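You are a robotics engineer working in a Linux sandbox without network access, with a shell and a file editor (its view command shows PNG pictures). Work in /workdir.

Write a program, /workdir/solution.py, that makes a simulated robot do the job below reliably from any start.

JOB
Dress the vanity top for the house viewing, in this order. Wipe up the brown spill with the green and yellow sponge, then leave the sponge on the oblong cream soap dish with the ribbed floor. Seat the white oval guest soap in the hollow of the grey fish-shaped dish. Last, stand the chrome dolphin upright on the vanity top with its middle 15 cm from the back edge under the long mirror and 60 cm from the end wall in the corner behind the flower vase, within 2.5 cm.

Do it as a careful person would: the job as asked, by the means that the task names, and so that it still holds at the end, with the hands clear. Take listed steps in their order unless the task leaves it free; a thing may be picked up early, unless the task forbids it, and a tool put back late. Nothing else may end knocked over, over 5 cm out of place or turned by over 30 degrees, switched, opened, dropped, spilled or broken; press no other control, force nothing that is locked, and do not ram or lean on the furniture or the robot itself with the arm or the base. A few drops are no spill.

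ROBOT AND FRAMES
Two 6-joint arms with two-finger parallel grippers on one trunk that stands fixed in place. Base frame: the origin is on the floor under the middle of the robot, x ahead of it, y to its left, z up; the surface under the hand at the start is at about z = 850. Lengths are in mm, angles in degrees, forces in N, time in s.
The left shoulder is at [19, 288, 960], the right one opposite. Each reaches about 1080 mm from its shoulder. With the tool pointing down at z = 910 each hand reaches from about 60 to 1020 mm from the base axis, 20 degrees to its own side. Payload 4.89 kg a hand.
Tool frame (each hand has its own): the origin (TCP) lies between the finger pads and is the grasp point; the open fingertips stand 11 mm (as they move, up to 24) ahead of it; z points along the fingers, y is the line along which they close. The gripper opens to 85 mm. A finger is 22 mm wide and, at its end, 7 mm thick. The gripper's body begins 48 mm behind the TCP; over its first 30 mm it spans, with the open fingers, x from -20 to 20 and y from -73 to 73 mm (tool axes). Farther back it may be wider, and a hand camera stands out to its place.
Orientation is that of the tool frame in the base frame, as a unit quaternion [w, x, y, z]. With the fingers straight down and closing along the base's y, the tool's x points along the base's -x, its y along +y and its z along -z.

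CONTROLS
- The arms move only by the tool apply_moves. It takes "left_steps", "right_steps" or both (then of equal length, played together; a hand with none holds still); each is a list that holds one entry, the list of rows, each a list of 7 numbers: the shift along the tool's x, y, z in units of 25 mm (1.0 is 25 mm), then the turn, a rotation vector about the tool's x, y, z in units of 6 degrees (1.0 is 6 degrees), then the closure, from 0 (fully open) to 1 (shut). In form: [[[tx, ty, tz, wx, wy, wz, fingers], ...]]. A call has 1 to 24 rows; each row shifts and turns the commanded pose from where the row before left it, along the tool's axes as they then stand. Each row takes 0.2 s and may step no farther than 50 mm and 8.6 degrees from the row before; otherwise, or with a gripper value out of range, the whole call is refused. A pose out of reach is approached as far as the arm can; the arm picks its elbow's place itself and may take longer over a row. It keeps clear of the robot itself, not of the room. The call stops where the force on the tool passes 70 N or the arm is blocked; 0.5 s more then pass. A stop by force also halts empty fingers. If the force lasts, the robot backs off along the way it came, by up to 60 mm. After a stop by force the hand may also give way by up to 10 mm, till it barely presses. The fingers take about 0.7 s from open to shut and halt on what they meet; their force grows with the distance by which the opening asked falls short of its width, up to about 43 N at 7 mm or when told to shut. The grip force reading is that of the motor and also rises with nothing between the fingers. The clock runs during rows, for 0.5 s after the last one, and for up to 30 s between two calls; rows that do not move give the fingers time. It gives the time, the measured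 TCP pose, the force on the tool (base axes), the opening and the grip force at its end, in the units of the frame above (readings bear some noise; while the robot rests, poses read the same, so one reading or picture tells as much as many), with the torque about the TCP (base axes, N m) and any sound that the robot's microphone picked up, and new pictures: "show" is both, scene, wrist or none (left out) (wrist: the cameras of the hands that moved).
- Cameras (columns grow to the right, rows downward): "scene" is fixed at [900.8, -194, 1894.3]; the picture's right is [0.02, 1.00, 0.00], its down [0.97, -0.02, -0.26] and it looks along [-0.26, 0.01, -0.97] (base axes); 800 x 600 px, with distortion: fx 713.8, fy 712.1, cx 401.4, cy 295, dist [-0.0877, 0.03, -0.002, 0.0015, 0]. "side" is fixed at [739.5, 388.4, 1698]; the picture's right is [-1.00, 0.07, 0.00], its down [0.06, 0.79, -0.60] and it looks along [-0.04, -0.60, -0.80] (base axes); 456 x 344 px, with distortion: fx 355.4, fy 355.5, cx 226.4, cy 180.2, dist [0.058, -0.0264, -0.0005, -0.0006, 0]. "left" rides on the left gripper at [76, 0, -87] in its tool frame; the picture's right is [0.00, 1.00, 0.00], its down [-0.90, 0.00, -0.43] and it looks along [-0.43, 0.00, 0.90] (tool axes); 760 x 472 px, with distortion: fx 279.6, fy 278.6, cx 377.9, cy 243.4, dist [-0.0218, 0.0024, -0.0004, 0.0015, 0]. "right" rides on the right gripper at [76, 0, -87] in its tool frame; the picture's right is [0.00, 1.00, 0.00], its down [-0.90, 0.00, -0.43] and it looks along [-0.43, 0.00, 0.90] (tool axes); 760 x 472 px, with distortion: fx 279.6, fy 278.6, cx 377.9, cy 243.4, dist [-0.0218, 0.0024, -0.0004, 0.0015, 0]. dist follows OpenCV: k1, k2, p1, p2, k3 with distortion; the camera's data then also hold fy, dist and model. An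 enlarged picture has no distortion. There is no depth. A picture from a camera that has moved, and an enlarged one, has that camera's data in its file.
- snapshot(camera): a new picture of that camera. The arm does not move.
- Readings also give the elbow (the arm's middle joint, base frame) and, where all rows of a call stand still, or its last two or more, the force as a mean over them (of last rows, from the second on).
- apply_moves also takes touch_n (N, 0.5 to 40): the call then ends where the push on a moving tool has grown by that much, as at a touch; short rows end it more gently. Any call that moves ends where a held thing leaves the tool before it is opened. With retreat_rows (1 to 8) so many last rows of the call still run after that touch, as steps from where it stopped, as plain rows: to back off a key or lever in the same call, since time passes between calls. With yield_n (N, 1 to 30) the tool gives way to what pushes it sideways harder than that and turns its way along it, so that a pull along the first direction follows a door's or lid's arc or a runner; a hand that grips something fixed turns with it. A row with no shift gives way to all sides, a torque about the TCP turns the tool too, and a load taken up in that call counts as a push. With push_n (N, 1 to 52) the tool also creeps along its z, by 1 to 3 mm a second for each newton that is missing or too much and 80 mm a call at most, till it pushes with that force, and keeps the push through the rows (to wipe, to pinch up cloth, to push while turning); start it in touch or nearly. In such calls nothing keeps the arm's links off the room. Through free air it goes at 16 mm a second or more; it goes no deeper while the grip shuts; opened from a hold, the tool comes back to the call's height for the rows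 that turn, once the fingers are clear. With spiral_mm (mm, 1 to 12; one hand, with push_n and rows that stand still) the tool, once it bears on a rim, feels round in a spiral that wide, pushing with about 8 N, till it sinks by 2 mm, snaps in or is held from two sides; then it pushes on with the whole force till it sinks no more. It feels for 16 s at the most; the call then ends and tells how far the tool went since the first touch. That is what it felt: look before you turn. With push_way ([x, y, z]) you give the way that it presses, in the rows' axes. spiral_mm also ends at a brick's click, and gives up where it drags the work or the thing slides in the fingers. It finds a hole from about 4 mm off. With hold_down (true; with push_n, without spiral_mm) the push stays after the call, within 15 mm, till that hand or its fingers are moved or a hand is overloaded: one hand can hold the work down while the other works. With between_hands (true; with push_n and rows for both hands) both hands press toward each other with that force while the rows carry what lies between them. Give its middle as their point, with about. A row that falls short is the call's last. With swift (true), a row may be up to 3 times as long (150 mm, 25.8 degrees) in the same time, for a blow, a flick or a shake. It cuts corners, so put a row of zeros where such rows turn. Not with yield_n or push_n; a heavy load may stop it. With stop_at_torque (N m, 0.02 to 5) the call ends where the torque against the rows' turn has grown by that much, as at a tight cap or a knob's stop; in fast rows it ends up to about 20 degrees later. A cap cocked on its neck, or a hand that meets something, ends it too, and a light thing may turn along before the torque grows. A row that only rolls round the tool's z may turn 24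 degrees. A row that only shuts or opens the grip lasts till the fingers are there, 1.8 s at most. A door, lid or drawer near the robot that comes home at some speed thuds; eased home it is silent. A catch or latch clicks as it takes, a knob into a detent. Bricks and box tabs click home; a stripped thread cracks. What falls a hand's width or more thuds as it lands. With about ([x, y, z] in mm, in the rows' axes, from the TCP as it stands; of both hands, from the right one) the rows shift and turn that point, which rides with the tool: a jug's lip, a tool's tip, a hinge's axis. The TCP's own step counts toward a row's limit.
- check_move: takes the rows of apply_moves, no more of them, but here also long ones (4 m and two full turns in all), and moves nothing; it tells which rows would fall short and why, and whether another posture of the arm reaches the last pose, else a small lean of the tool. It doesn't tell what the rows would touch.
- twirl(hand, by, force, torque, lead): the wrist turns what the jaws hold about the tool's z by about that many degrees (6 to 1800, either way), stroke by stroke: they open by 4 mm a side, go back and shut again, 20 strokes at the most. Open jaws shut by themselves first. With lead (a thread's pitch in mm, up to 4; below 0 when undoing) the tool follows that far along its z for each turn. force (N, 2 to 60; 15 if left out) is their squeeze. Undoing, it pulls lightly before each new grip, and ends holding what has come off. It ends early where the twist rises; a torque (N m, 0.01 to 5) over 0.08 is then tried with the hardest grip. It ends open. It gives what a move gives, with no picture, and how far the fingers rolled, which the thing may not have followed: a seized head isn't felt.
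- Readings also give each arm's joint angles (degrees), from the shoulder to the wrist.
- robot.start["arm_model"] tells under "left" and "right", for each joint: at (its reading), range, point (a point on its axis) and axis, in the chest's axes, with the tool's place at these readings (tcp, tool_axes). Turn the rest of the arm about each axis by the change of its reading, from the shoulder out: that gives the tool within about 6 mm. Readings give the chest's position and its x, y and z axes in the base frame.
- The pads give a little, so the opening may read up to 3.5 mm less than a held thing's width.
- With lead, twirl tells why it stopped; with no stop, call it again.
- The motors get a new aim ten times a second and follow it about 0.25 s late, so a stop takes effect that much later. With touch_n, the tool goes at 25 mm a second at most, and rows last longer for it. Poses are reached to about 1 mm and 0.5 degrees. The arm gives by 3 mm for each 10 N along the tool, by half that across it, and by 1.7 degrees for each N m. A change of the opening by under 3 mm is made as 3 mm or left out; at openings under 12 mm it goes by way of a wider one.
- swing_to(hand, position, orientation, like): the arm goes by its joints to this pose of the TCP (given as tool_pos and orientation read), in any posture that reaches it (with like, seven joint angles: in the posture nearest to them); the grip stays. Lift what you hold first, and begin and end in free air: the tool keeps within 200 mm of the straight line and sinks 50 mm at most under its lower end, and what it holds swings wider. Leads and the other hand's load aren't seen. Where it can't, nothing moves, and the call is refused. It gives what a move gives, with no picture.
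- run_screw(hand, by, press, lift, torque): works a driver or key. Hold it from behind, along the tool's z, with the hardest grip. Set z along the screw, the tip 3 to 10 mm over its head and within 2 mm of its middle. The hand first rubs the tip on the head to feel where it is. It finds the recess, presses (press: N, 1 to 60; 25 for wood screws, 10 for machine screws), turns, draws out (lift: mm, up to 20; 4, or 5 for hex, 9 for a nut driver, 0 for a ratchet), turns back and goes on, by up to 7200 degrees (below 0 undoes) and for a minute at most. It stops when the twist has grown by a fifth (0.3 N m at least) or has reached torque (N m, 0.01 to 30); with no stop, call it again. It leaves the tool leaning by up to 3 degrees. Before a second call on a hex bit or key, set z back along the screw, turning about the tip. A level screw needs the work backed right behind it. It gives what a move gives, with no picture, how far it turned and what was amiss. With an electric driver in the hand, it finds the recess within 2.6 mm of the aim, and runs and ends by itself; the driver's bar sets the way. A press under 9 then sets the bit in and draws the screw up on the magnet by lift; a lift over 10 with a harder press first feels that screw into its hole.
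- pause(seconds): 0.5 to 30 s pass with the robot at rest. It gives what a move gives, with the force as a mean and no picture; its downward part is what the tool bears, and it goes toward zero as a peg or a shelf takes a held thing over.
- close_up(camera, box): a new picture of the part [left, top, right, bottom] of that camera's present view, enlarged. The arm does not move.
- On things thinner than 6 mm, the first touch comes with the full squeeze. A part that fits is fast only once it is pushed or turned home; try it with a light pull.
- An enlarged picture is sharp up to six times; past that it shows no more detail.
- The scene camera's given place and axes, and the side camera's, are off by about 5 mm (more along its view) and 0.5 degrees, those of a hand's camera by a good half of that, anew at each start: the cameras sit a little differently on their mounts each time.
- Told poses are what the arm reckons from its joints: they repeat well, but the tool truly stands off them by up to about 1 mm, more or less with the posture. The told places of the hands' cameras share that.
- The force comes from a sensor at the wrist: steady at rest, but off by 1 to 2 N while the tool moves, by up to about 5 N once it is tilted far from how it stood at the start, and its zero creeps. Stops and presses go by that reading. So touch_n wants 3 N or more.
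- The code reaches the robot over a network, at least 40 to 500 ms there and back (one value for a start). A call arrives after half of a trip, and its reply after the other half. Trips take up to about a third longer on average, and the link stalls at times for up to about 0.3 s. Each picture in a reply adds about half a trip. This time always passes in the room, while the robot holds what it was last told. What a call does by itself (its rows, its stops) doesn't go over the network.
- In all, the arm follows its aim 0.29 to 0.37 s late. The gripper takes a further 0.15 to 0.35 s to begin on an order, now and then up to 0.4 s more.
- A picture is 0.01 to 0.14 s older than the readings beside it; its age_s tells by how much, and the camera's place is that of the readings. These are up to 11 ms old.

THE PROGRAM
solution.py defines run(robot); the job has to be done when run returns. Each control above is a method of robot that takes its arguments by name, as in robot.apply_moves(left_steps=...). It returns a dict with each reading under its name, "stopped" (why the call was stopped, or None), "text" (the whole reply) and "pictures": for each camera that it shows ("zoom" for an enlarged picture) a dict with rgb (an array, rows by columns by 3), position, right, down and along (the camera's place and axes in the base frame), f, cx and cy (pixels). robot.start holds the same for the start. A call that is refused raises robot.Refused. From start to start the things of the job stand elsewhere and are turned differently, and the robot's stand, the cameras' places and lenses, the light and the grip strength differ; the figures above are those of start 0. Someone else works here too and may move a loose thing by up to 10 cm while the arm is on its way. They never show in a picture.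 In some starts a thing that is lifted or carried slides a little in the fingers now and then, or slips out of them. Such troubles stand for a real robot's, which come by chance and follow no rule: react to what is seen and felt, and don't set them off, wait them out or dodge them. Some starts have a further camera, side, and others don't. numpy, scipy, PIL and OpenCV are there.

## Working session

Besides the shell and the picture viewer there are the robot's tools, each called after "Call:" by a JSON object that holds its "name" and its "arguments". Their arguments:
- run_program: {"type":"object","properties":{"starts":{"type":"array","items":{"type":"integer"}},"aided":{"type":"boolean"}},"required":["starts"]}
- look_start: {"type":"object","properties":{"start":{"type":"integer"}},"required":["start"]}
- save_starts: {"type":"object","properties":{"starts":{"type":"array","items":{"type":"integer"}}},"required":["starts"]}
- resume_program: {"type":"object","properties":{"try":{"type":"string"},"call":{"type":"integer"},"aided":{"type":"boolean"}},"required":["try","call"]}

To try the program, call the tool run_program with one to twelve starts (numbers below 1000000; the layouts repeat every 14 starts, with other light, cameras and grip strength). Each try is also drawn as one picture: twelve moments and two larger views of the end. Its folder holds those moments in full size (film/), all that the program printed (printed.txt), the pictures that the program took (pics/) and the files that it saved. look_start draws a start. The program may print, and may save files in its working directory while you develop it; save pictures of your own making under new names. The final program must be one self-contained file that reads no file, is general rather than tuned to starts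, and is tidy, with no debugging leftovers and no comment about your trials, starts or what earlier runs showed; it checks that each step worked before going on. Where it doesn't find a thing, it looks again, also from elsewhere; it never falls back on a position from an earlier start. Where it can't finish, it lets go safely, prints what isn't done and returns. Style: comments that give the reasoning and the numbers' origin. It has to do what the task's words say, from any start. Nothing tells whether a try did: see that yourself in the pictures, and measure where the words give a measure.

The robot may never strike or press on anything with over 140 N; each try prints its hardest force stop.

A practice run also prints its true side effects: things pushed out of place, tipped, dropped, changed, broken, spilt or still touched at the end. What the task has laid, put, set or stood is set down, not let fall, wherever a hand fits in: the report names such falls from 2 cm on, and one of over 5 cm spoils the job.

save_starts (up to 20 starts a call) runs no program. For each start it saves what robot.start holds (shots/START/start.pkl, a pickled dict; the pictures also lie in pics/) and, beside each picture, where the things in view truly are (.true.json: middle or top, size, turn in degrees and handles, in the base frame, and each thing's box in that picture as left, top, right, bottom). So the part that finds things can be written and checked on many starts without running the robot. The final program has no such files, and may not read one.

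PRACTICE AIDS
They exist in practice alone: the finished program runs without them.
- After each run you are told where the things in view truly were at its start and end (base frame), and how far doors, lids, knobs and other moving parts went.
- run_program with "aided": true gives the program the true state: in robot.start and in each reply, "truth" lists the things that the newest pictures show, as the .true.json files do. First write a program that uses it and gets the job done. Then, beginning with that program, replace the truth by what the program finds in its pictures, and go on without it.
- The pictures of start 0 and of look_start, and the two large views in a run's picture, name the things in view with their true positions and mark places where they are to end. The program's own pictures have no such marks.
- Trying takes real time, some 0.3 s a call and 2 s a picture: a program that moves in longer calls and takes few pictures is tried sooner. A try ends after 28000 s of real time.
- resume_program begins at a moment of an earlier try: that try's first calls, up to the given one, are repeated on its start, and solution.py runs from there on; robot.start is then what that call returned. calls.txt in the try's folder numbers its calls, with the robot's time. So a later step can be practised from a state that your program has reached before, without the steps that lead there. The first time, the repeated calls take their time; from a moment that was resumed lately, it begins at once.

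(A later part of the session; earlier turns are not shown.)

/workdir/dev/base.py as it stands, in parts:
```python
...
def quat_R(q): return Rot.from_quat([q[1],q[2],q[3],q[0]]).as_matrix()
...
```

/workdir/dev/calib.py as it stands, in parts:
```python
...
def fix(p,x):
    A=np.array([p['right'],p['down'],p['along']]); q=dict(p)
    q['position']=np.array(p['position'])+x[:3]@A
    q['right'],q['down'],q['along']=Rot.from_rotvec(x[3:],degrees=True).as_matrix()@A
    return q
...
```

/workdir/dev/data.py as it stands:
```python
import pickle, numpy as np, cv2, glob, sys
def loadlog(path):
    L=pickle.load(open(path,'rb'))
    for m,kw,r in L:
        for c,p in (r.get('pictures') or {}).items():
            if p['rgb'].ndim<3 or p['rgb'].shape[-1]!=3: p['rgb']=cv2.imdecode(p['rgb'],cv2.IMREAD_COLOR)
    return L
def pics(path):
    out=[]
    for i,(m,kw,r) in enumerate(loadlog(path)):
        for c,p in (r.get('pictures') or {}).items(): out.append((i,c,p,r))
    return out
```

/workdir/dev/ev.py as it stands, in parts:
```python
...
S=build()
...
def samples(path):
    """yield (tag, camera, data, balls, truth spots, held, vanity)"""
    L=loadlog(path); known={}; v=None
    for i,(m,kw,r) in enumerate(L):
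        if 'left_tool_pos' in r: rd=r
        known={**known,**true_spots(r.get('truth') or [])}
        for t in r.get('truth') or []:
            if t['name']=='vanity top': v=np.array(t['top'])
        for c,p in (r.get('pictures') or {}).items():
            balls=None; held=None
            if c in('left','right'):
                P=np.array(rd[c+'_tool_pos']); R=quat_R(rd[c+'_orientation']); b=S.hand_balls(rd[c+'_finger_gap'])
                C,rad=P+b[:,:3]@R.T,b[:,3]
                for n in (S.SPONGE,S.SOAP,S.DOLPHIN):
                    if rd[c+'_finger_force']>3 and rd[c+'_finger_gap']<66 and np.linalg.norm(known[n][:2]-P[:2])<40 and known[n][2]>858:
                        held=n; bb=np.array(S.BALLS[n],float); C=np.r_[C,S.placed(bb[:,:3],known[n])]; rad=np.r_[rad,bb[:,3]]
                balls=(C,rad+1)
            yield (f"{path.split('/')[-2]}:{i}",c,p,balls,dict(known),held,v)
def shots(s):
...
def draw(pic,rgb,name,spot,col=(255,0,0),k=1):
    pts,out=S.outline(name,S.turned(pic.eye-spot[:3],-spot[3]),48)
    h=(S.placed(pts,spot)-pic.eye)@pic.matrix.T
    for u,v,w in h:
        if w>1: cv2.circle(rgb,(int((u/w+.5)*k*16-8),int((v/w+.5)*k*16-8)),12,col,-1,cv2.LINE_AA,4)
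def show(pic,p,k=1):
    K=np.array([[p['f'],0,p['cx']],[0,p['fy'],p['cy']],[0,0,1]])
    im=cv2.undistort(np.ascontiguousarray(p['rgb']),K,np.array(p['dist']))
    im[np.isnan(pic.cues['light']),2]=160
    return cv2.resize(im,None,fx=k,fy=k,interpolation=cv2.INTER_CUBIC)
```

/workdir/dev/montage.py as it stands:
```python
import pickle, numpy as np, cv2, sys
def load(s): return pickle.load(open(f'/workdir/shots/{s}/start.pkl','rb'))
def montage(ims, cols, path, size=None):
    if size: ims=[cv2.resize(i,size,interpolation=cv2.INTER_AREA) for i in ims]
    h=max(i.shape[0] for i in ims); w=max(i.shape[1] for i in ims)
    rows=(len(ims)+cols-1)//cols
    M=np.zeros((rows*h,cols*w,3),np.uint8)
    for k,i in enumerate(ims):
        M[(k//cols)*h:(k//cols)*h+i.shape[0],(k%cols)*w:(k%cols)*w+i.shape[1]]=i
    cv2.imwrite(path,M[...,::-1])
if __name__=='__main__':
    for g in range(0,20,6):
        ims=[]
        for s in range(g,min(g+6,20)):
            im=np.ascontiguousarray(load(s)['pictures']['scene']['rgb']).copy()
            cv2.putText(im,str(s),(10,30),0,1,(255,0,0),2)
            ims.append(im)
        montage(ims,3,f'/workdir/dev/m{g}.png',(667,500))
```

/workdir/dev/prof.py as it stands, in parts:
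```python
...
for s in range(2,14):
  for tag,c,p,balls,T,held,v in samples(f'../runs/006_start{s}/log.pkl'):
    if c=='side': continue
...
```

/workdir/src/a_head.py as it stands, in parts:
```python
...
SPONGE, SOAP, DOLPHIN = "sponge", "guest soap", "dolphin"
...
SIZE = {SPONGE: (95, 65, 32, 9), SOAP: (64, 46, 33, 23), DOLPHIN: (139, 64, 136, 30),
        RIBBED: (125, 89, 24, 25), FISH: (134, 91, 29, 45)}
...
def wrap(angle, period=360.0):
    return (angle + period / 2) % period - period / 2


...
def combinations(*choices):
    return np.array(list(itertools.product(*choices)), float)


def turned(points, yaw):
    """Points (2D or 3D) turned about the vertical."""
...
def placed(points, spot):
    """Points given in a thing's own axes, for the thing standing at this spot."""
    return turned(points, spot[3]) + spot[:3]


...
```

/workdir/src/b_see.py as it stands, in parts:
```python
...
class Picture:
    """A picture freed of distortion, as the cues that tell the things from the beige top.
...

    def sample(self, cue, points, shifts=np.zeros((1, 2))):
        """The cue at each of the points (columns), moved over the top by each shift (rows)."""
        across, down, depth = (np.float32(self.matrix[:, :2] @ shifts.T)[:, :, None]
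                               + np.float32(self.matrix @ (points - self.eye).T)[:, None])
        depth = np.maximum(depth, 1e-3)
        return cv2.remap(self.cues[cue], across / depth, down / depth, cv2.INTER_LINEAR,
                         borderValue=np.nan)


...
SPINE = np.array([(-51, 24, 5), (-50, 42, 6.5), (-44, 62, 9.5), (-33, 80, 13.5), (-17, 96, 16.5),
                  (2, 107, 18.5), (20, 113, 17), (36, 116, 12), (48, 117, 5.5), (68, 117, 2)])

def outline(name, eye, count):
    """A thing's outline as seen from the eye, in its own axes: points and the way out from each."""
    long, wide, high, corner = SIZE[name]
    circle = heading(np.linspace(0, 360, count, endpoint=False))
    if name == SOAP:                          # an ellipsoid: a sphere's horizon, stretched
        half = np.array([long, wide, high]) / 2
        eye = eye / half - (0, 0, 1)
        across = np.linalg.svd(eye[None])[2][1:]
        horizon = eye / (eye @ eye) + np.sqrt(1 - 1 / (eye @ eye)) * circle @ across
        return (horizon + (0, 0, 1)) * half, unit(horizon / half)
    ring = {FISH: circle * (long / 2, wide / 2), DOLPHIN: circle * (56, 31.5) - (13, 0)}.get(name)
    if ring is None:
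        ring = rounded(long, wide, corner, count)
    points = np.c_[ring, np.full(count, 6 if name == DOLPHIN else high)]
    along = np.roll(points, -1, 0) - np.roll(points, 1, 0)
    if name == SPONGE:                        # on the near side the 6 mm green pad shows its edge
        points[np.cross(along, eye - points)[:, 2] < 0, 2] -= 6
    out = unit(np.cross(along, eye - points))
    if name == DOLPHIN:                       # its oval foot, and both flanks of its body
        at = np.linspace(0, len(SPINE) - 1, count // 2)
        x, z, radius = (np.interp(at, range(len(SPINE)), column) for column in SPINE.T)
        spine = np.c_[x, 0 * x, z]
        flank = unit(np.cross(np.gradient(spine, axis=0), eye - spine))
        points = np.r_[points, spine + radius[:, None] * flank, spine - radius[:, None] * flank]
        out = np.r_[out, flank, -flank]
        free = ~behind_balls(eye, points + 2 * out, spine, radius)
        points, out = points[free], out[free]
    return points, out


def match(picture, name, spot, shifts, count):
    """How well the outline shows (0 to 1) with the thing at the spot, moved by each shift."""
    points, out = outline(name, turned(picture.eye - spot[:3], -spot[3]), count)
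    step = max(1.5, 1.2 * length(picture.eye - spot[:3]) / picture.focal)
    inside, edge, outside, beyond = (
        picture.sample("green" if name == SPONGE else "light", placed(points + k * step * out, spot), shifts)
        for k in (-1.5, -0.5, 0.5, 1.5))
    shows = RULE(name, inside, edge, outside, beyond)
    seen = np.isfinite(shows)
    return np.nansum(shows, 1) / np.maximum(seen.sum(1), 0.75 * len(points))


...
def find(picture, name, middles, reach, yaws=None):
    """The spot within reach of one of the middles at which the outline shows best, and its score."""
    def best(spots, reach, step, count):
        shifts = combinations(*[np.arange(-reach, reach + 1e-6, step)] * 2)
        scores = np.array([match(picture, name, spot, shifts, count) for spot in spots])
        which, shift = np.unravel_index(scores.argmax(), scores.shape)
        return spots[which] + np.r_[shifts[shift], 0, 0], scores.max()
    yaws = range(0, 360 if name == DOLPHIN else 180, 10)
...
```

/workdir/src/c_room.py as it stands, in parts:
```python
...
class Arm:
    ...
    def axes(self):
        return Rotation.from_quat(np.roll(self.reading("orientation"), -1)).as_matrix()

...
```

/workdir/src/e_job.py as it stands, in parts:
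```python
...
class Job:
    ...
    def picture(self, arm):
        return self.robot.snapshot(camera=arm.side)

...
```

View /workdir/dev/a.png

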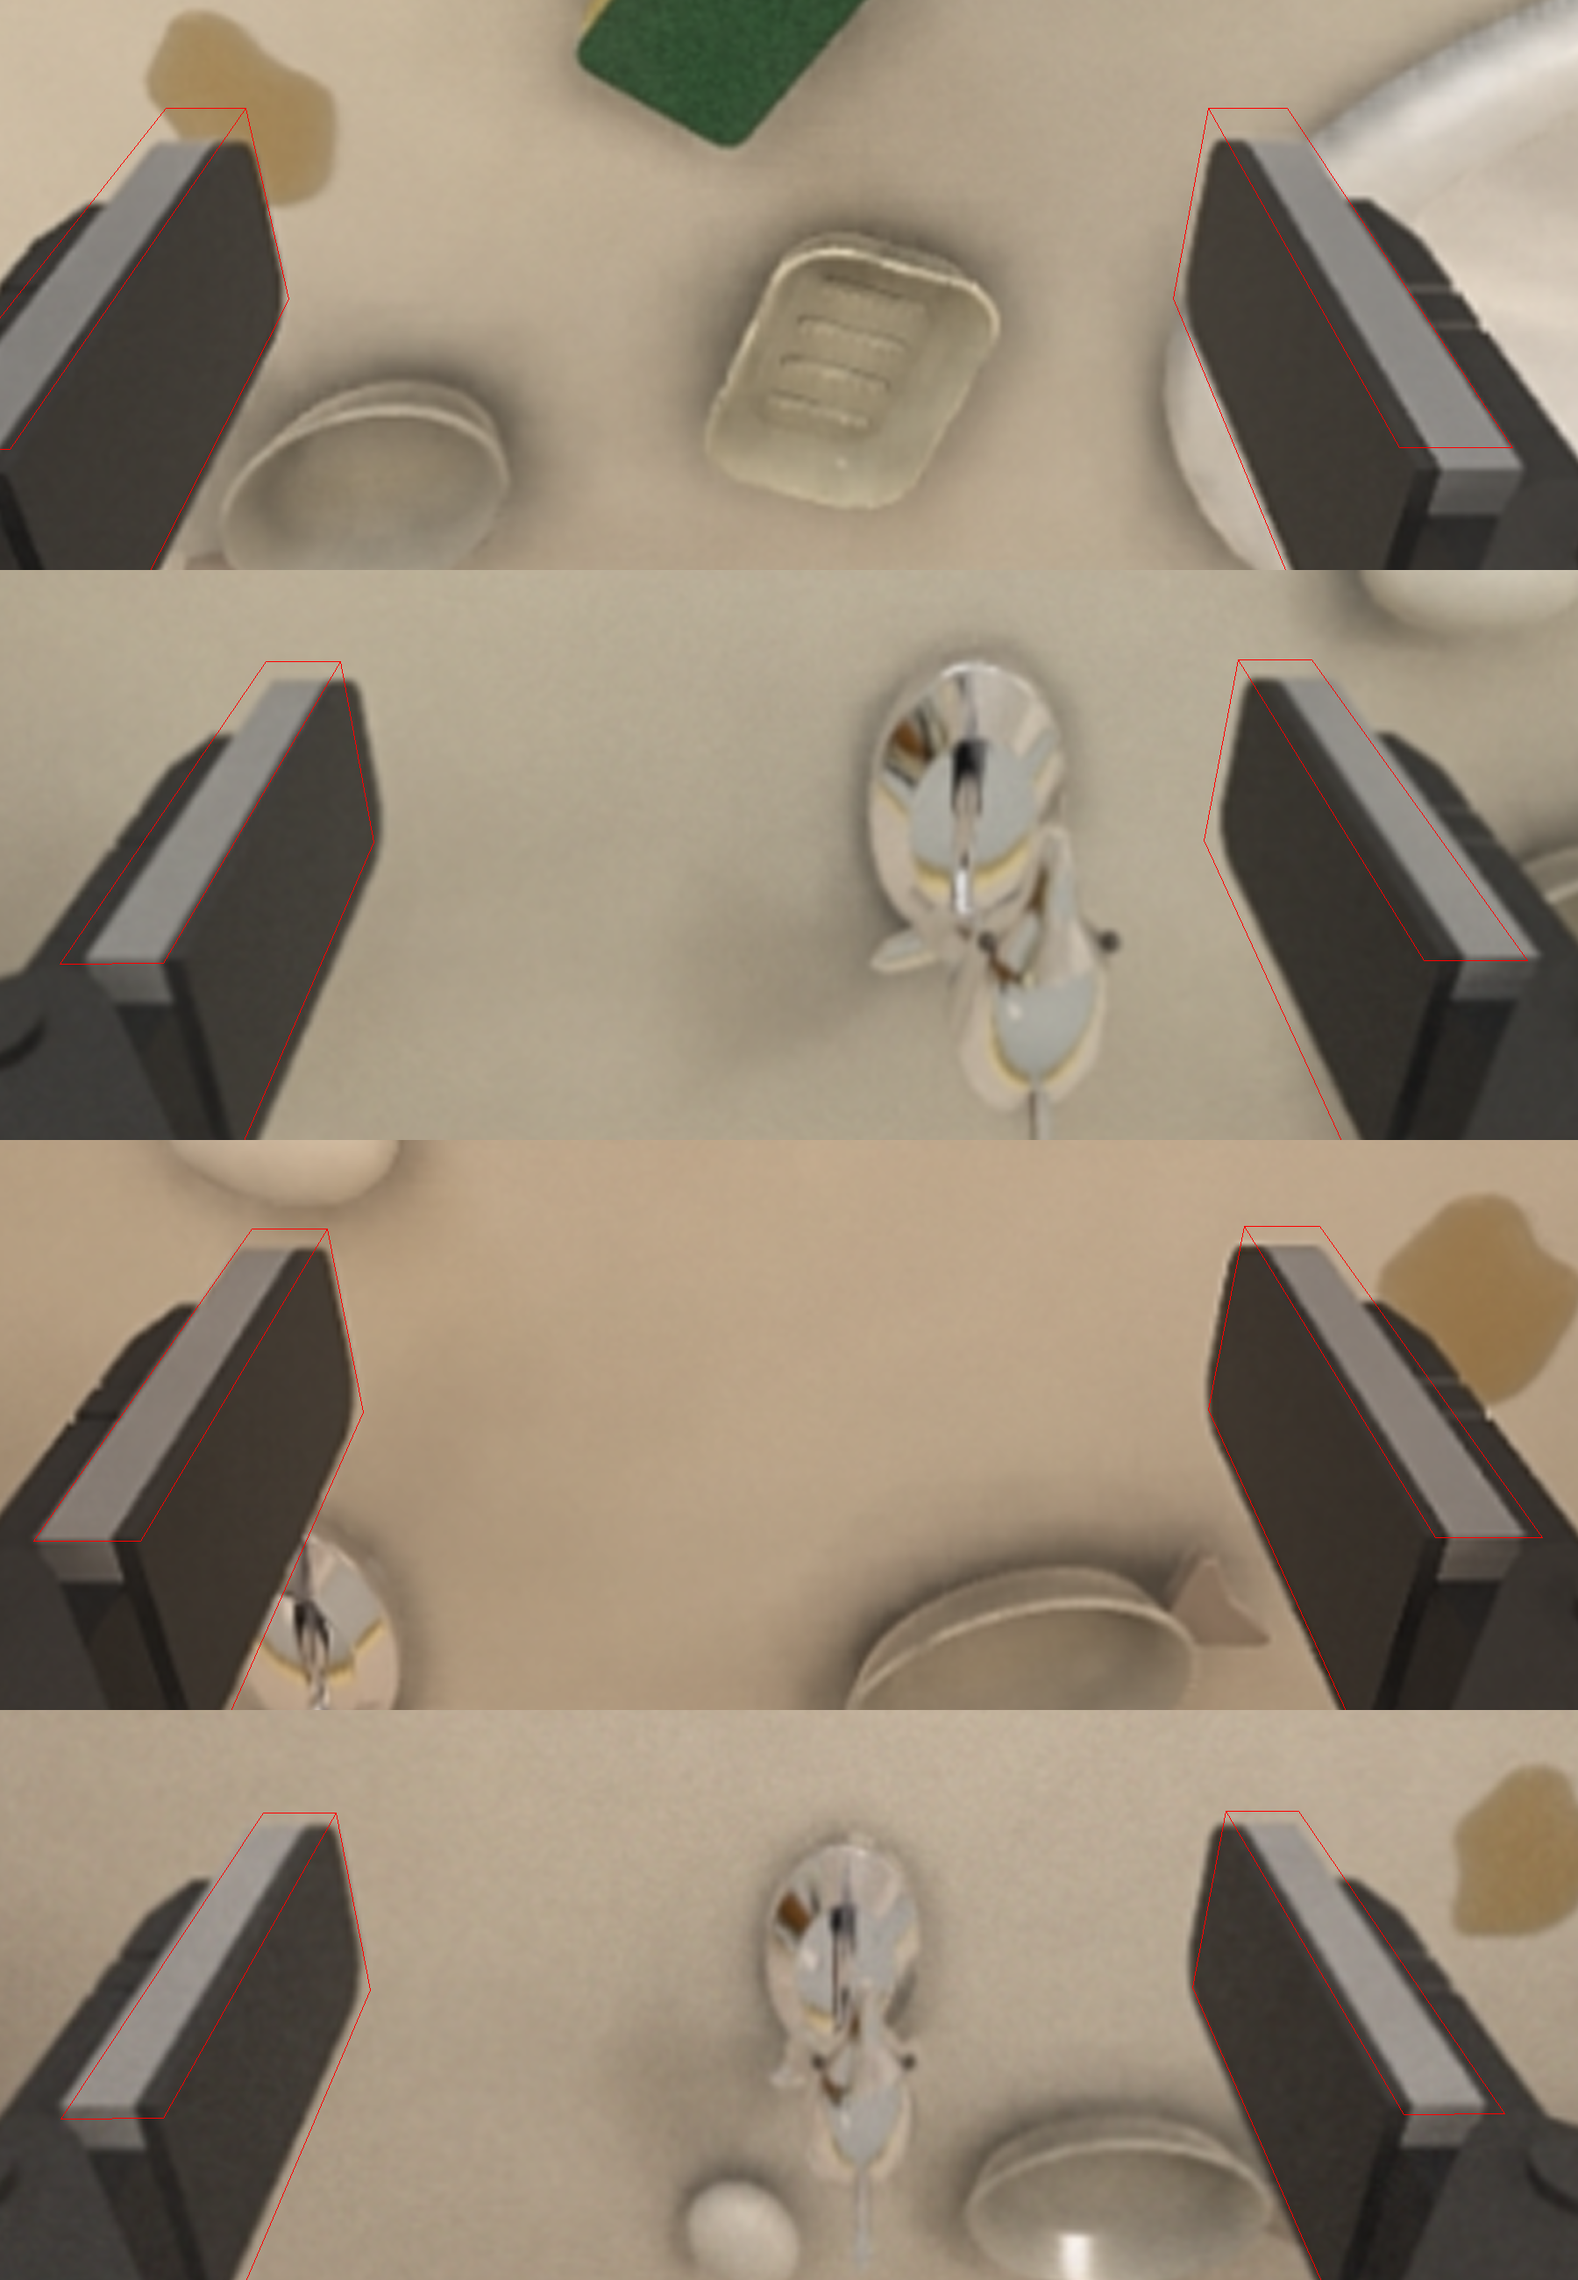

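```bash
cd /workdir; python3 - <<'E'
s=open('src/b_see.py').read()
s=s.replace('''shifts=np.zeros((1, 2))):
        """The cue at each of the points (columns), moved over the top by each shift (rows)."""
        across, down, depth = (np.float32(self.matrix[:, :2] @ shifts.T)[:, :, None]''','''shifts=np.zeros((1, 3))):
        """The cue at each of the points (columns), moved by each of the shifts (rows)."""
        across, down, depth = (np.float32(self.matrix @ shifts.T)[:, :, None]''')
s=s.replace("shifts = combinations(*[np.arange(-reach, reach + 1e-6, step)] * 2)","shifts = combinations(*[np.arange(-reach, reach + 1e-6, step)] * 2, [0])").replace("np.r_[shifts[shift], 0, 0]","np.r_[shifts[shift], 0]")
open('src/b_see.py','w').write(s)
E
cd dev; cat > fing.py <<'E'
from calib import *
def mount_error(picture, tcp, axes, gap, x=11,y0=1.7,y1=7,zb=-26):
    edges=[((x,y0,z),(0,1,0)) for z in range(-24,8,2)]+[((x,y1,z),(0,-1,0)) for z in range(-24,-8,2)]+[((x,y,zb),(0,0,1)) for y in np.linspace(y0+1,y1-1,12)]
    pts,way=np.array(edges,float).transpose(1,0,2); pts[:,1]+=gap/2
    pts,way=(np.r_[a,a*(1,-1,1)]@axes.T for a in(pts,way))
    shift=np.zeros(3)
    for reach,step in((12,.8),(1.2,.15)):
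        sh=shift+S.combinations(*[np.arange(-reach,reach+.01,step)]*3)
        d=picture.sample('light',tcp+pts+step*way*.8+.2*way,sh)-picture.sample('light',tcp+pts-step*way*.8-.2*way,sh)
        sc=np.nanmean(np.tanh(d/.8),1); shift=sh[sc.argmax()]
    return -shift@axes, sc.max()
if __name__=='__main__':
  C=pickle.load(open('calib.pkl','rb')); R_=[]
  for s in range(2,14):
    d=pickle.load(open(f'../shots/{s}/start.pkl','rb'))
    for c in('left','right'):
        p=d['pictures'][c]; P=np.array(d[c+'_tool_pos']); R=quat_R(d[c+'_orientation'])
        e,sc=mount_error(S.Picture(p),P,R,d[c+'_finger_gap'])
        e2,_=mount_error(S.Picture(fix(p,C[f'006_start{s}'][c])),P,R,d[c+'_finger_gap'])
        A=np.array([p['right'],p['down'],p['along']])
        print(s,c,np.round(A@R@e,1),'%.2f'%sc,np.round(C[f'006_start{s}'][c],2),'resid (tool)',np.round(e2,1)); R_.append(e2)
  print(np.mean(R_,0),np.std(R_,0))
E
python3 fing.py
```

```text
2 left [3.2 0.3 9. ] 0.51 [ 3.25  1.04  8.41  0.25 -0.25 -0.  ] resid (tool) [ 0.7 -0.5  1.1]
2 right [-1.7  1.4 -2.1] 0.51 [-1.    1.86  0.07  0.05  0.39 -0.13] resid (tool) [ 1.4  0.  -1.6]
3 left [-0.3 -2.1  3.6] 0.51 [ 1.36 -0.67  4.04  0.38  0.04 -0.14] resid (tool) [ 2.1 -1.4  0.5]
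3 right [ 3.4 -0.2 -3.6] 0.41 [ 1.32 -0.73 -3.69  0.38 -0.08 -0.03] resid (tool) [-0.   1.9  0.2]
4 left [-2.7 -1.3  1.3] 0.50 [-2.75 -2.46  0.99  0.09  0.13  0.32] resid (tool) [-1.1 -0.  -0.1]
4 right [-3.7  1.4 -0.4] 0.45 [-2.52  1.23  0.24  0.08 -0.05 -0.07] resid (tool) [ 0.3 -1.3 -0.4]
5 left [ 0.3 -1.2  1.8] 0.47 [ 0.77 -3.19 -0.46  0.31 -0.03  0.56] resid (tool) [-2.2 -1.   1.3]
5 right [ 0.  -0.9  3.3] 0.44 [ 0.16 -1.1   6.12  0.43 -0.15  0.11] resid (tool) [ 1.5 -0.5 -2.4]
6 left [ 2.7 -0.1  4.4] 0.50 [2.07 0.64 3.58 0.12 0.05 0.21] resid (tool) [0.5 0.6 1.3]
6 right [-0.2  2.8  2.3] 0.51 [-0.42  2.21  3.25  0.53  0.03 -0.14] resid (tool) [ 0.5  0.5 -0.5]
7 left [-1.   1.4 -2.6] 0.43 [-1.14  2.23 -1.39  0.15 -0.21 -0.05] resid (tool) [ 1.5 -0.2 -0.6]
7 right [-0.8 -0.7  3.6] 0.48 [-2.66 -0.19  4.49  0.44 -0.07  0.02] resid (tool) [ 1.3  1.8 -0.1]
8 left [-0.9  0.8 -1.2] 0.53 [ 0.4   3.26 -0.63  0.07 -0.18  0.22] resid (tool) [ 2.5 -1.9  0.7]
8 right [-2.1 -1.7 -0.6] 0.44 [-1.04 -1.72 -0.18  0.32 -0.05 -0.4 ] resid (tool) [ 0.5 -0.8  0.3]
9 left [ 2.7 -0.2  0.3] 0.46 [ 2.23 -1.82  0.32  0.18 -0.19  0.34] resid (tool) [-1.2 -0.3 -0.6]
9 right [-1.3  1.1  4.3] 0.47 [-2.44 -0.87  4.51  0.07 -0.33 -0.35] resid (tool) [-1.6  0.9 -0.5]
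10 left [1.  0.6 2.4] 0.51 [ 0.31  0.58  1.19  0.2  -0.13  0.18] resid (tool) [-0.3  0.1  1.3]
10 right [-0.2 -1.3  5.4] 0.50 [-1.32 -1.69  4.81  0.27 -0.07 -0.01] resid (tool) [-0.3  1.1  0.7]
11 left [-0.5 -3.2  4.5] 0.44 [ 0.09 -2.17  3.5  -0.06 -0.06  0.2 ] resid (tool) [ 0.5 -0.8  1.3]
11 right [ 0.9 -3.5 -2. ] 0.50 [ 1.23 -1.91 -2.13 -0.2  -0.23 -0.12] resid (tool) [ 1.1 -0.6  0.7]
12 left [ 1.1 -1.5 -1.8] 0.47 [ 0.12  0.19 -1.45  0.   -0.4   0.18] resid (tool) [ 1.6 -0.   0.5]
12 right [-1.9  1.1  4.5] 0.49 [-0.52  1.61  4.93  0.12  0.12 -0.  ] resid (tool) [ 0.8 -1.1 -0.1]
13 left [-0.3 -2.7 -2. ] 0.46 [-0.92 -2.33 -2.61  0.16 -0.07  0.19] resid (tool) [0.3 0.3 1. ]
13 right [ 2.1  0.5 -2.1] 0.45 [ 0.8  -0.84 -1.08  0.56 -0.33 -0.06] resid (tool) [ 0.   0.8 -0.9]
[ 0.42861124 -0.09641198  0.10288478] [1.12970361 0.9537219  0.93512049]
```

```bash
cd /workdir/dev; cat >> ev.py <<'E'

def corrected(items):
    """apply the finger calibration (from the first picture of each hand)"""
    from fing import mount_error
    off={}
    for tag,c,p,balls,T,held,v in items:
        if c in('left','right'):
            A=np.array([p['right'],p['down'],p['along']])
            if c not in off:
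                d=p['_rd']; R=quat_R(d[c+'_orientation'])
                off[c]=A@R@mount_error(S.Picture(p),np.array(d[c+'_tool_pos']),R,d[c+'_finger_gap'])[0]
            p=dict(p); p['position']=np.array(p['position'])+off[c]@A
        yield tag,c,p,balls,T,held,v
E
sed -i "s/            balls=None; held=None/            balls=None; held=None; p['_rd']={k:x for k,x in rd.items() if k!='pictures'}/; s/        balls=None$/        balls=None; p['_rd']={k:x for k,x in d.items() if k!='pictures'}/" ev.py
python3 - <<'E'
from ev import *
items=[]
for s in range(2,14): items+=[x for x in corrected(samples(f'../runs/006_start{s}/log.pkl')) if x[1]!='side']
for s in (0,1,14,15,16,17,18,19): items+=[x for x in corrected(shots(s)) if x[1]!='side']
pickle.dump(items,open('items.pkl','wb')); print(len(items))
E
sed -i "s/^for s in range(2,14):/if 1:/; s/in samples(f'..\/runs\/006_start{s}\/log.pkl'):/in pickle.load(open('items.pkl','rb')):/" prof.py; python3 prof.py
python3 - <<'E'
from ev import *
from montage import montage
ims=[]
for tag,c,p,balls,T,held,v in pickle.load(open('items.pkl','rb')):
    if c=='scene' or held==S.DOLPHIN or S.DOLPHIN not in T: continue
    sp=T[S.DOLPHIN]; pic=S.Picture(p,balls); d=pic.eye-sp[:3]
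    if d[2]/np.linalg.norm(d)<0.6: continue
    pts,out=S.outline(S.DOLPHIN,S.turned(d,-sp[3]),48)
    if np.isfinite(pic.sample('light',S.placed(pts,sp))).mean()<0.9: continue
    h=(S.placed(pts,sp)-pic.eye)@pic.matrix.T; uv=h[:,:2]/h[:,2:]; m=(uv.min(0)+uv.max(0))/2; r=np.ptp(uv,axis=0).max()/2*1.4
    k=int(np.ceil(160/r)); im=show(pic,p,k); draw(pic,im,S.DOLPHIN,sp,k=k)
    im=cv2.getRectSubPix(im,(int(2*r*k),)*2,tuple(map(float,m*k))); im=cv2.resize(im,(320,320),interpolation=cv2.INTER_AREA)
    cv2.putText(im,tag,(5,15),0,.5,(255,0,0),1); ims.append(im)
print(len(ims)); montage(ims[::3][:30],6,'a.png')
E
```

```text
281
('dolphin', 'far') 39 dist med 5.4 p90 10.0 max 17.3 yaw p90 12.8 max 166.0 score min 0.24 p10 0.30 med 0.41 006_start10:0
('dolphin', 'near') 38 dist med 7.8 p90 13.1 max 15.9 yaw p90 24.6 max 166.0 score min 0.25 p10 0.28 med 0.40 006_start3:60
('dolphin', 'scene') 22 dist med 14.1 p90 21.5 max 24.7 yaw p90 164.6 max 169.0 score min 0.21 p10 0.26 med 0.34 006_start2:0
('fish dish', 'far') 20 dist med 5.8 p90 7.4 max 8.5 yaw p90 4.1 max 6.0 score min 0.61 p10 0.64 med 0.72 006_start7:4
('fish dish', 'near') 17 dist med 1.6 p90 4.0 max 4.5 yaw p90 4.0 max 7.0 score min 0.62 p10 0.72 med 0.78 006_start5:30
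('fish dish', 'scene') 22 dist med 8.2 p90 13.1 max 17.9 yaw p90 1.0 max 3.0 score min 0.77 p10 0.81 med 0.84 shot1
('guest soap', 'far') 68 dist med 3.2 p90 5.4 max 8.0 yaw p90 11.0 max 33.0 score min 0.58 p10 0.77 med 0.85 006_start2:48
('guest soap', 'near') 43 dist med 1.6 p90 2.9 max 4.3 yaw p90 7.0 max 70.0 score min 0.05 p10 0.56 med 0.89 006_start11:34
('guest soap', 'scene') 22 dist med 8.4 p90 12.1 max 16.4 yaw p90 4.8 max 6.0 score min 0.64 p10 0.74 med 0.89 006_start7:0
('ribbed dish', 'far') 27 dist med 4.5 p90 7.3 max 11.7 yaw p90 1.0 max 2.0 score min 0.57 p10 0.65 med 0.73 006_start8:4
('ribbed dish', 'near') 11 dist med 3.0 p90 4.9 max 13.1 yaw p90 1.0 max 55.0 score min 0.25 p10 0.37 med 0.57 006_start13:23
('ribbed dish', 'scene') 20 dist med 7.8 p90 15.0 max 20.1 yaw p90 1.0 max 1.0 score min 0.67 p10 0.75 med 0.85 shot1
('sponge', 'far') 50 dist med 2.5 p90 5.9 max 7.4 yaw p90 1.0 max 1.8 score min 0.61 p10 0.68 med 0.71 006_start8:4
('sponge', 'near') 36 dist med 1.6 p90 3.0 max 4.6 yaw p90 0.8 max 1.1 score min 0.64 p10 0.75 med 0.82 006_start7:29
('sponge', 'scene') 22 dist med 8.6 p90 15.4 max 18.2 yaw p90 1.1 max 1.2 score min 0.71 p10 0.73 med 0.76 shot1
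75
```

View /workdir/dev/a.png

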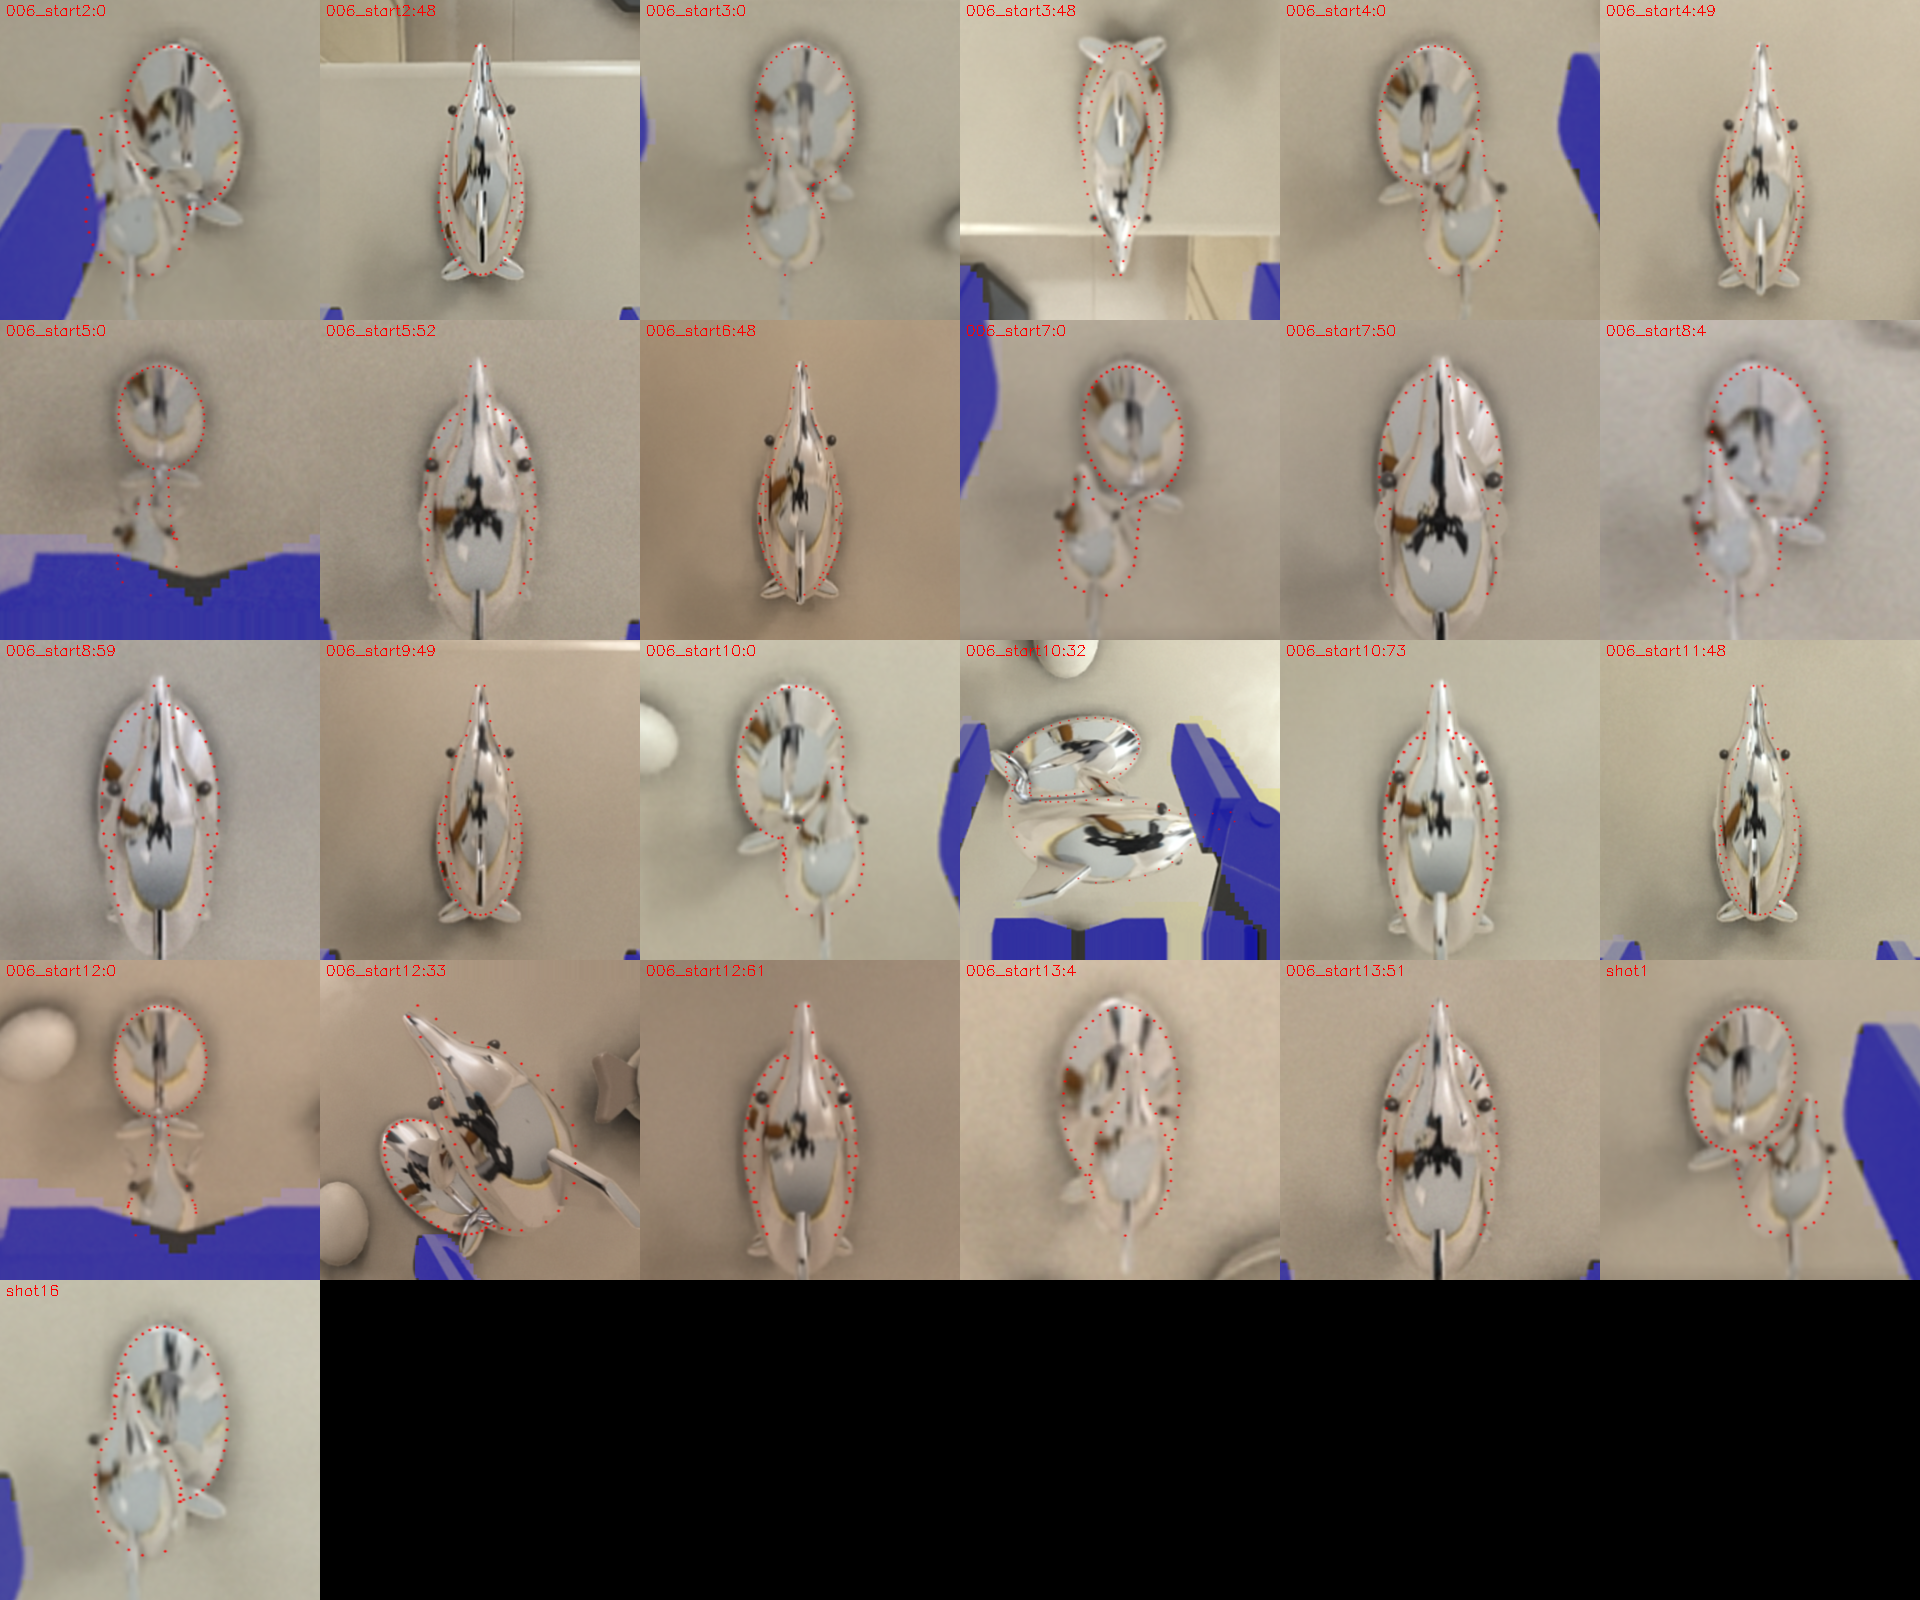

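```bash
cd /workdir; python3 - <<'E'
s=open('src/b_see.py').read()
s=s.replace('''        points, out = points[free], out[free]
''','''        inward = circle[::count // 8] @ np.linalg.svd(eye[None] - EYES[0])[2][1:]
        points = np.vstack([points[free], *(EYES[:, None] - 2.3 * inward)])
        out = np.r_[out[free], inward, inward]
''').replace('''

def outline(''','''EYES = np.array([(37.5, 14.2, 117.5), (37.5, -14.2, 117.5)])


def outline(''')
open('src/b_see.py','w').write(s)
E
cd dev; cat > prof.py <<'E'
from ev import *
import collections
items=pickle.load(open('items.pkl','rb'))
cases=collections.defaultdict(list)
for tag,c,p,balls,T,held,v in items:
    pic=None
    for n,sp in T.items():
        if n==held: continue
        d=p['position']-sp[:3]; dist=np.linalg.norm(d)
        if d[2]/dist<0.6: continue
        pic=pic or S.Picture(p,balls)
        pts,out=S.outline(n,S.turned(d,-sp[3]),48)
        if np.isfinite(pic.sample('light',S.placed(pts,sp))).mean()<0.8: continue
        if n in(S.RIBBED,S.FISH) and any(np.linalg.norm(T[k][:2]-sp[:2])<30 for k in (S.SPONGE,S.SOAP) if k in T and k!=held): continue
        if n==S.SOAP and tag in('006_start10:%d'%i for i in range(36,50)): continue
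        cases[n].append((tag,'scene' if c=='scene' else 'far' if dist>350 else 'near',pic,sp))
    if pic: pic.cues.pop('brown')
def test(n):
    res=collections.defaultdict(list); rng=np.random.default_rng(0)
    for tag,kind,pic,sp in cases[n]:
        f,sc=S.find(pic,n,[sp[:3]+np.r_[rng.uniform(-2,2,2),0]],24)[0]
        e=f-sp; e[3]=S.wrap(e[3],360 if n==S.DOLPHIN else 180); res[kind].append((*e,sc,tag))
    for k in sorted(res):
        a=np.array([r[:5] for r in res[k]]); d=np.hypot(a[:,0],a[:,1])
        print('  ',n,k,len(a),'dist med %.1f p90 %.1f max %.1f'%(np.median(d),np.percentile(d,90),d.max()),'yaw p90 %.1f max %.1f'%(np.percentile(abs(a[:,3]),90),abs(a[:,3]).max()),'score min %.2f p10 %.2f med %.2f'%(a[:,4].min(),np.percentile(a[:,4],10),np.median(a[:,4])), res[k][d.argmax()][5],res[k][a[:,4].argmin()][5])
    return res
if __name__=='__main__':
    for n in cases: test(n)
E
python3 - <<'E'
from prof import *
t=np.tanh
for src in ['t((b-c)/.05)','t((2*b-c-d)/.1)','t((np.maximum(a,b)-c)/.06)','t((a+b-c-d)/.12)','t((2*b-a-c)/.1)','t((1.5*b-.5*a-c)/.06)']:
    print(src); S.RULE=eval('lambda n,a,b,c,d:'+src); test(S.DOLPHIN)
E
```

```text
t((b-c)/.05)
   dolphin far 39 dist med 3.4 p90 6.8 max 24.7 yaw p90 3.2 max 61.0 score min 0.36 p10 0.48 med 0.59 006_start3:6 006_start3:6
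   dolphin near 38 dist med 2.9 p90 4.8 max 24.0 yaw p90 3.3 max 165.0 score min 0.31 p10 0.38 med 0.59 006_start10:32 006_start3:48
   dolphin scene 22 dist med 8.6 p90 15.3 max 25.7 yaw p90 3.0 max 121.0 score min 0.29 p10 0.47 med 0.54 shot0 006_start10:40
t((2*b-c-d)/.1)
   dolphin far 39 dist med 3.5 p90 7.5 max 24.7 yaw p90 8.8 max 61.0 score min 0.39 p10 0.42 med 0.61 006_start3:6 006_start12:3
   dolphin near 38 dist med 2.6 p90 3.6 max 8.4 yaw p90 3.0 max 6.0 score min 0.42 p10 0.45 med 0.66 006_start11:48 006_start3:50
   dolphin scene 22 dist med 6.6 p90 12.7 max 14.9 yaw p90 2.0 max 3.0 score min 0.44 p10 0.48 med 0.53 006_start7:0 shot18
t((np.maximum(a,b)-c)/.06)
   dolphin far 39 dist med 3.7 p90 7.3 max 8.4 yaw p90 3.2 max 4.0 score min 0.57 p10 0.63 med 0.70 006_start13:3 006_start3:6
   dolphin near 38 dist med 3.1 p90 5.0 max 16.7 yaw p90 3.0 max 170.0 score min 0.45 p10 0.59 med 0.73 006_start12:61 006_start3:48
   dolphin scene 22 dist med 7.8 p90 14.3 max 20.7 yaw p90 3.0 max 4.0 score min 0.48 p10 0.62 med 0.69 006_start10:40 006_start10:40
t((a+b-c-d)/.12)
   dolphin far 39 dist med 3.6 p90 6.8 max 27.0 yaw p90 3.2 max 57.0 score min 0.43 p10 0.47 med 0.62 006_start2:6 006_start13:3
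   dolphin near 38 dist med 2.8 p90 4.1 max 4.5 yaw p90 2.0 max 3.0 score min 0.43 p10 0.54 med 0.69 006_start3:48 006_start3:50
   dolphin scene 22 dist med 7.5 p90 14.5 max 22.7 yaw p90 3.0 max 120.0 score min 0.30 p10 0.50 med 0.56 006_start10:40 006_start10:40
t((2*b-a-c)/.1)
   dolphin far 39 dist med 3.5 p90 18.0 max 25.7 yaw p90 36.0 max 177.0 score min 0.21 p10 0.24 med 0.36 shot18 006_start8:0
   dolphin near 38 dist med 3.2 p90 17.7 max 29.2 yaw p90 51.9 max 172.0 score min 0.17 p10 0.24 med 0.39 006_start10:32 006_start4:49
   dolphin scene 22 dist med 7.7 p90 12.6 max 15.0 yaw p90 2.9 max 20.0 score min 0.22 p10 0.29 med 0.34 006_start7:0 006_start13:0
t((1.5*b-.5*a-c)/.06)
   dolphin far 39 dist med 3.0 p90 5.5 max 24.9 yaw p90 4.4 max 61.0 score min 0.34 p10 0.39 med 0.54 006_start3:6 006_start2:6
   dolphin near 38 dist med 2.8 p90 3.8 max 28.9 yaw p90 3.0 max 82.0 score min 0.30 p10 0.39 med 0.50 006_start10:32 006_start12:51
   dolphin scene 22 dist med 7.8 p90 12.7 max 15.0 yaw p90 2.0 max 5.0 score min 0.38 p10 0.41 med 0.47 006_start7:0 006_start13:0
```

```bash
cd /workdir/dev; cat > tune.py <<'E'
from prof import *
from scipy.optimize import minimize
t=np.tanh
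def RULE(n,a,b,c,d):
    if n==S.SPONGE: return t((a+b-c-d)/.5)
    if n in(S.SOAP,S.DOLPHIN): return t((a+b-c-d)/.12)
    return t((2*b-a-c)/.1)
S.RULE=RULE
src=open('/workdir/src/b_see.py').read()
sh=S.combinations(*[np.arange(-3,3.1,.75)]*2,[0])
def total(n): return np.mean([S.match(pic,n,sp,sh*(1 if kind=='near' else 2),48).max() for tag,kind,pic,sp in cases[n] if kind!='scene' and sp[2]<853])
for n in (S.FISH,S.RIBBED,S.SOAP,S.SPONGE):
    x0=np.array(S.SIZE[n],float)
    def f(x): S.SIZE[n]=tuple(x); return -total(n)
    print(n,x0,f(x0)); r=minimize(f,x0,method='Nelder-Mead',options=dict(initial_simplex=np.vstack([x0,x0+2*np.eye(4)]),maxfev=90)); print('   ',np.round(r.x,1),r.fun)
import re
o=src[src.index('def outline'):src.index('def match')].replace('circle * (56, 31.5) - (13, 0)','circle * FOOT[:2] - (FOOT[2], 0)').replace('6 if name == DOLPHIN','FOOT[3] if name == DOLPHIN')
exec(o,S.__dict__); SP=S.SPINE.copy(); EY=S.EYES.copy()
def f(x):
    S.FOOT=x[:4]; S.SPINE=SP+x[4:7]; S.EYES=EY+[[x[7],x[8],x[9]],[x[7],-x[8],x[9]]]; return -total(S.DOLPHIN)
x0=np.r_[56,31.5,13,6,0,0,0,0,0,0.]; print(f(x0)); r=minimize(f,x0,method='Powell',options=dict(maxfev=500,xtol=.1,ftol=1e-3)); print(np.round(r.x,1),r.fun)
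E
time python3 tune.py
```

```text
fish dish [134.  91.  29.  45.] -0.7213133556952651
    [134.4  92.6  28.2  46. ] -0.7361494235636148
ribbed dish [125.  89.  24.  25.] -0.6775242868259786
    [123.4  88.4  23.1  25.3] -0.7900600466811867
guest soap [64. 46. 33. 23.] -0.9338191779805164
    [63.3 44.7 30.4 26.1] -0.9436651345561532
sponge [95. 65. 32.  9.] -0.7430801385323689
    [91.4 61.8 32.9  7.5] -0.8255930960440564
-0.603206316200622
[56.5 32.2 12.4  6.1 -2.3 -0.7 -0.1  1.  -0.2 -0.6] -0.6243014887410592
real	1m46.449s
user	1m14.368s
sys	0m1.821s
```

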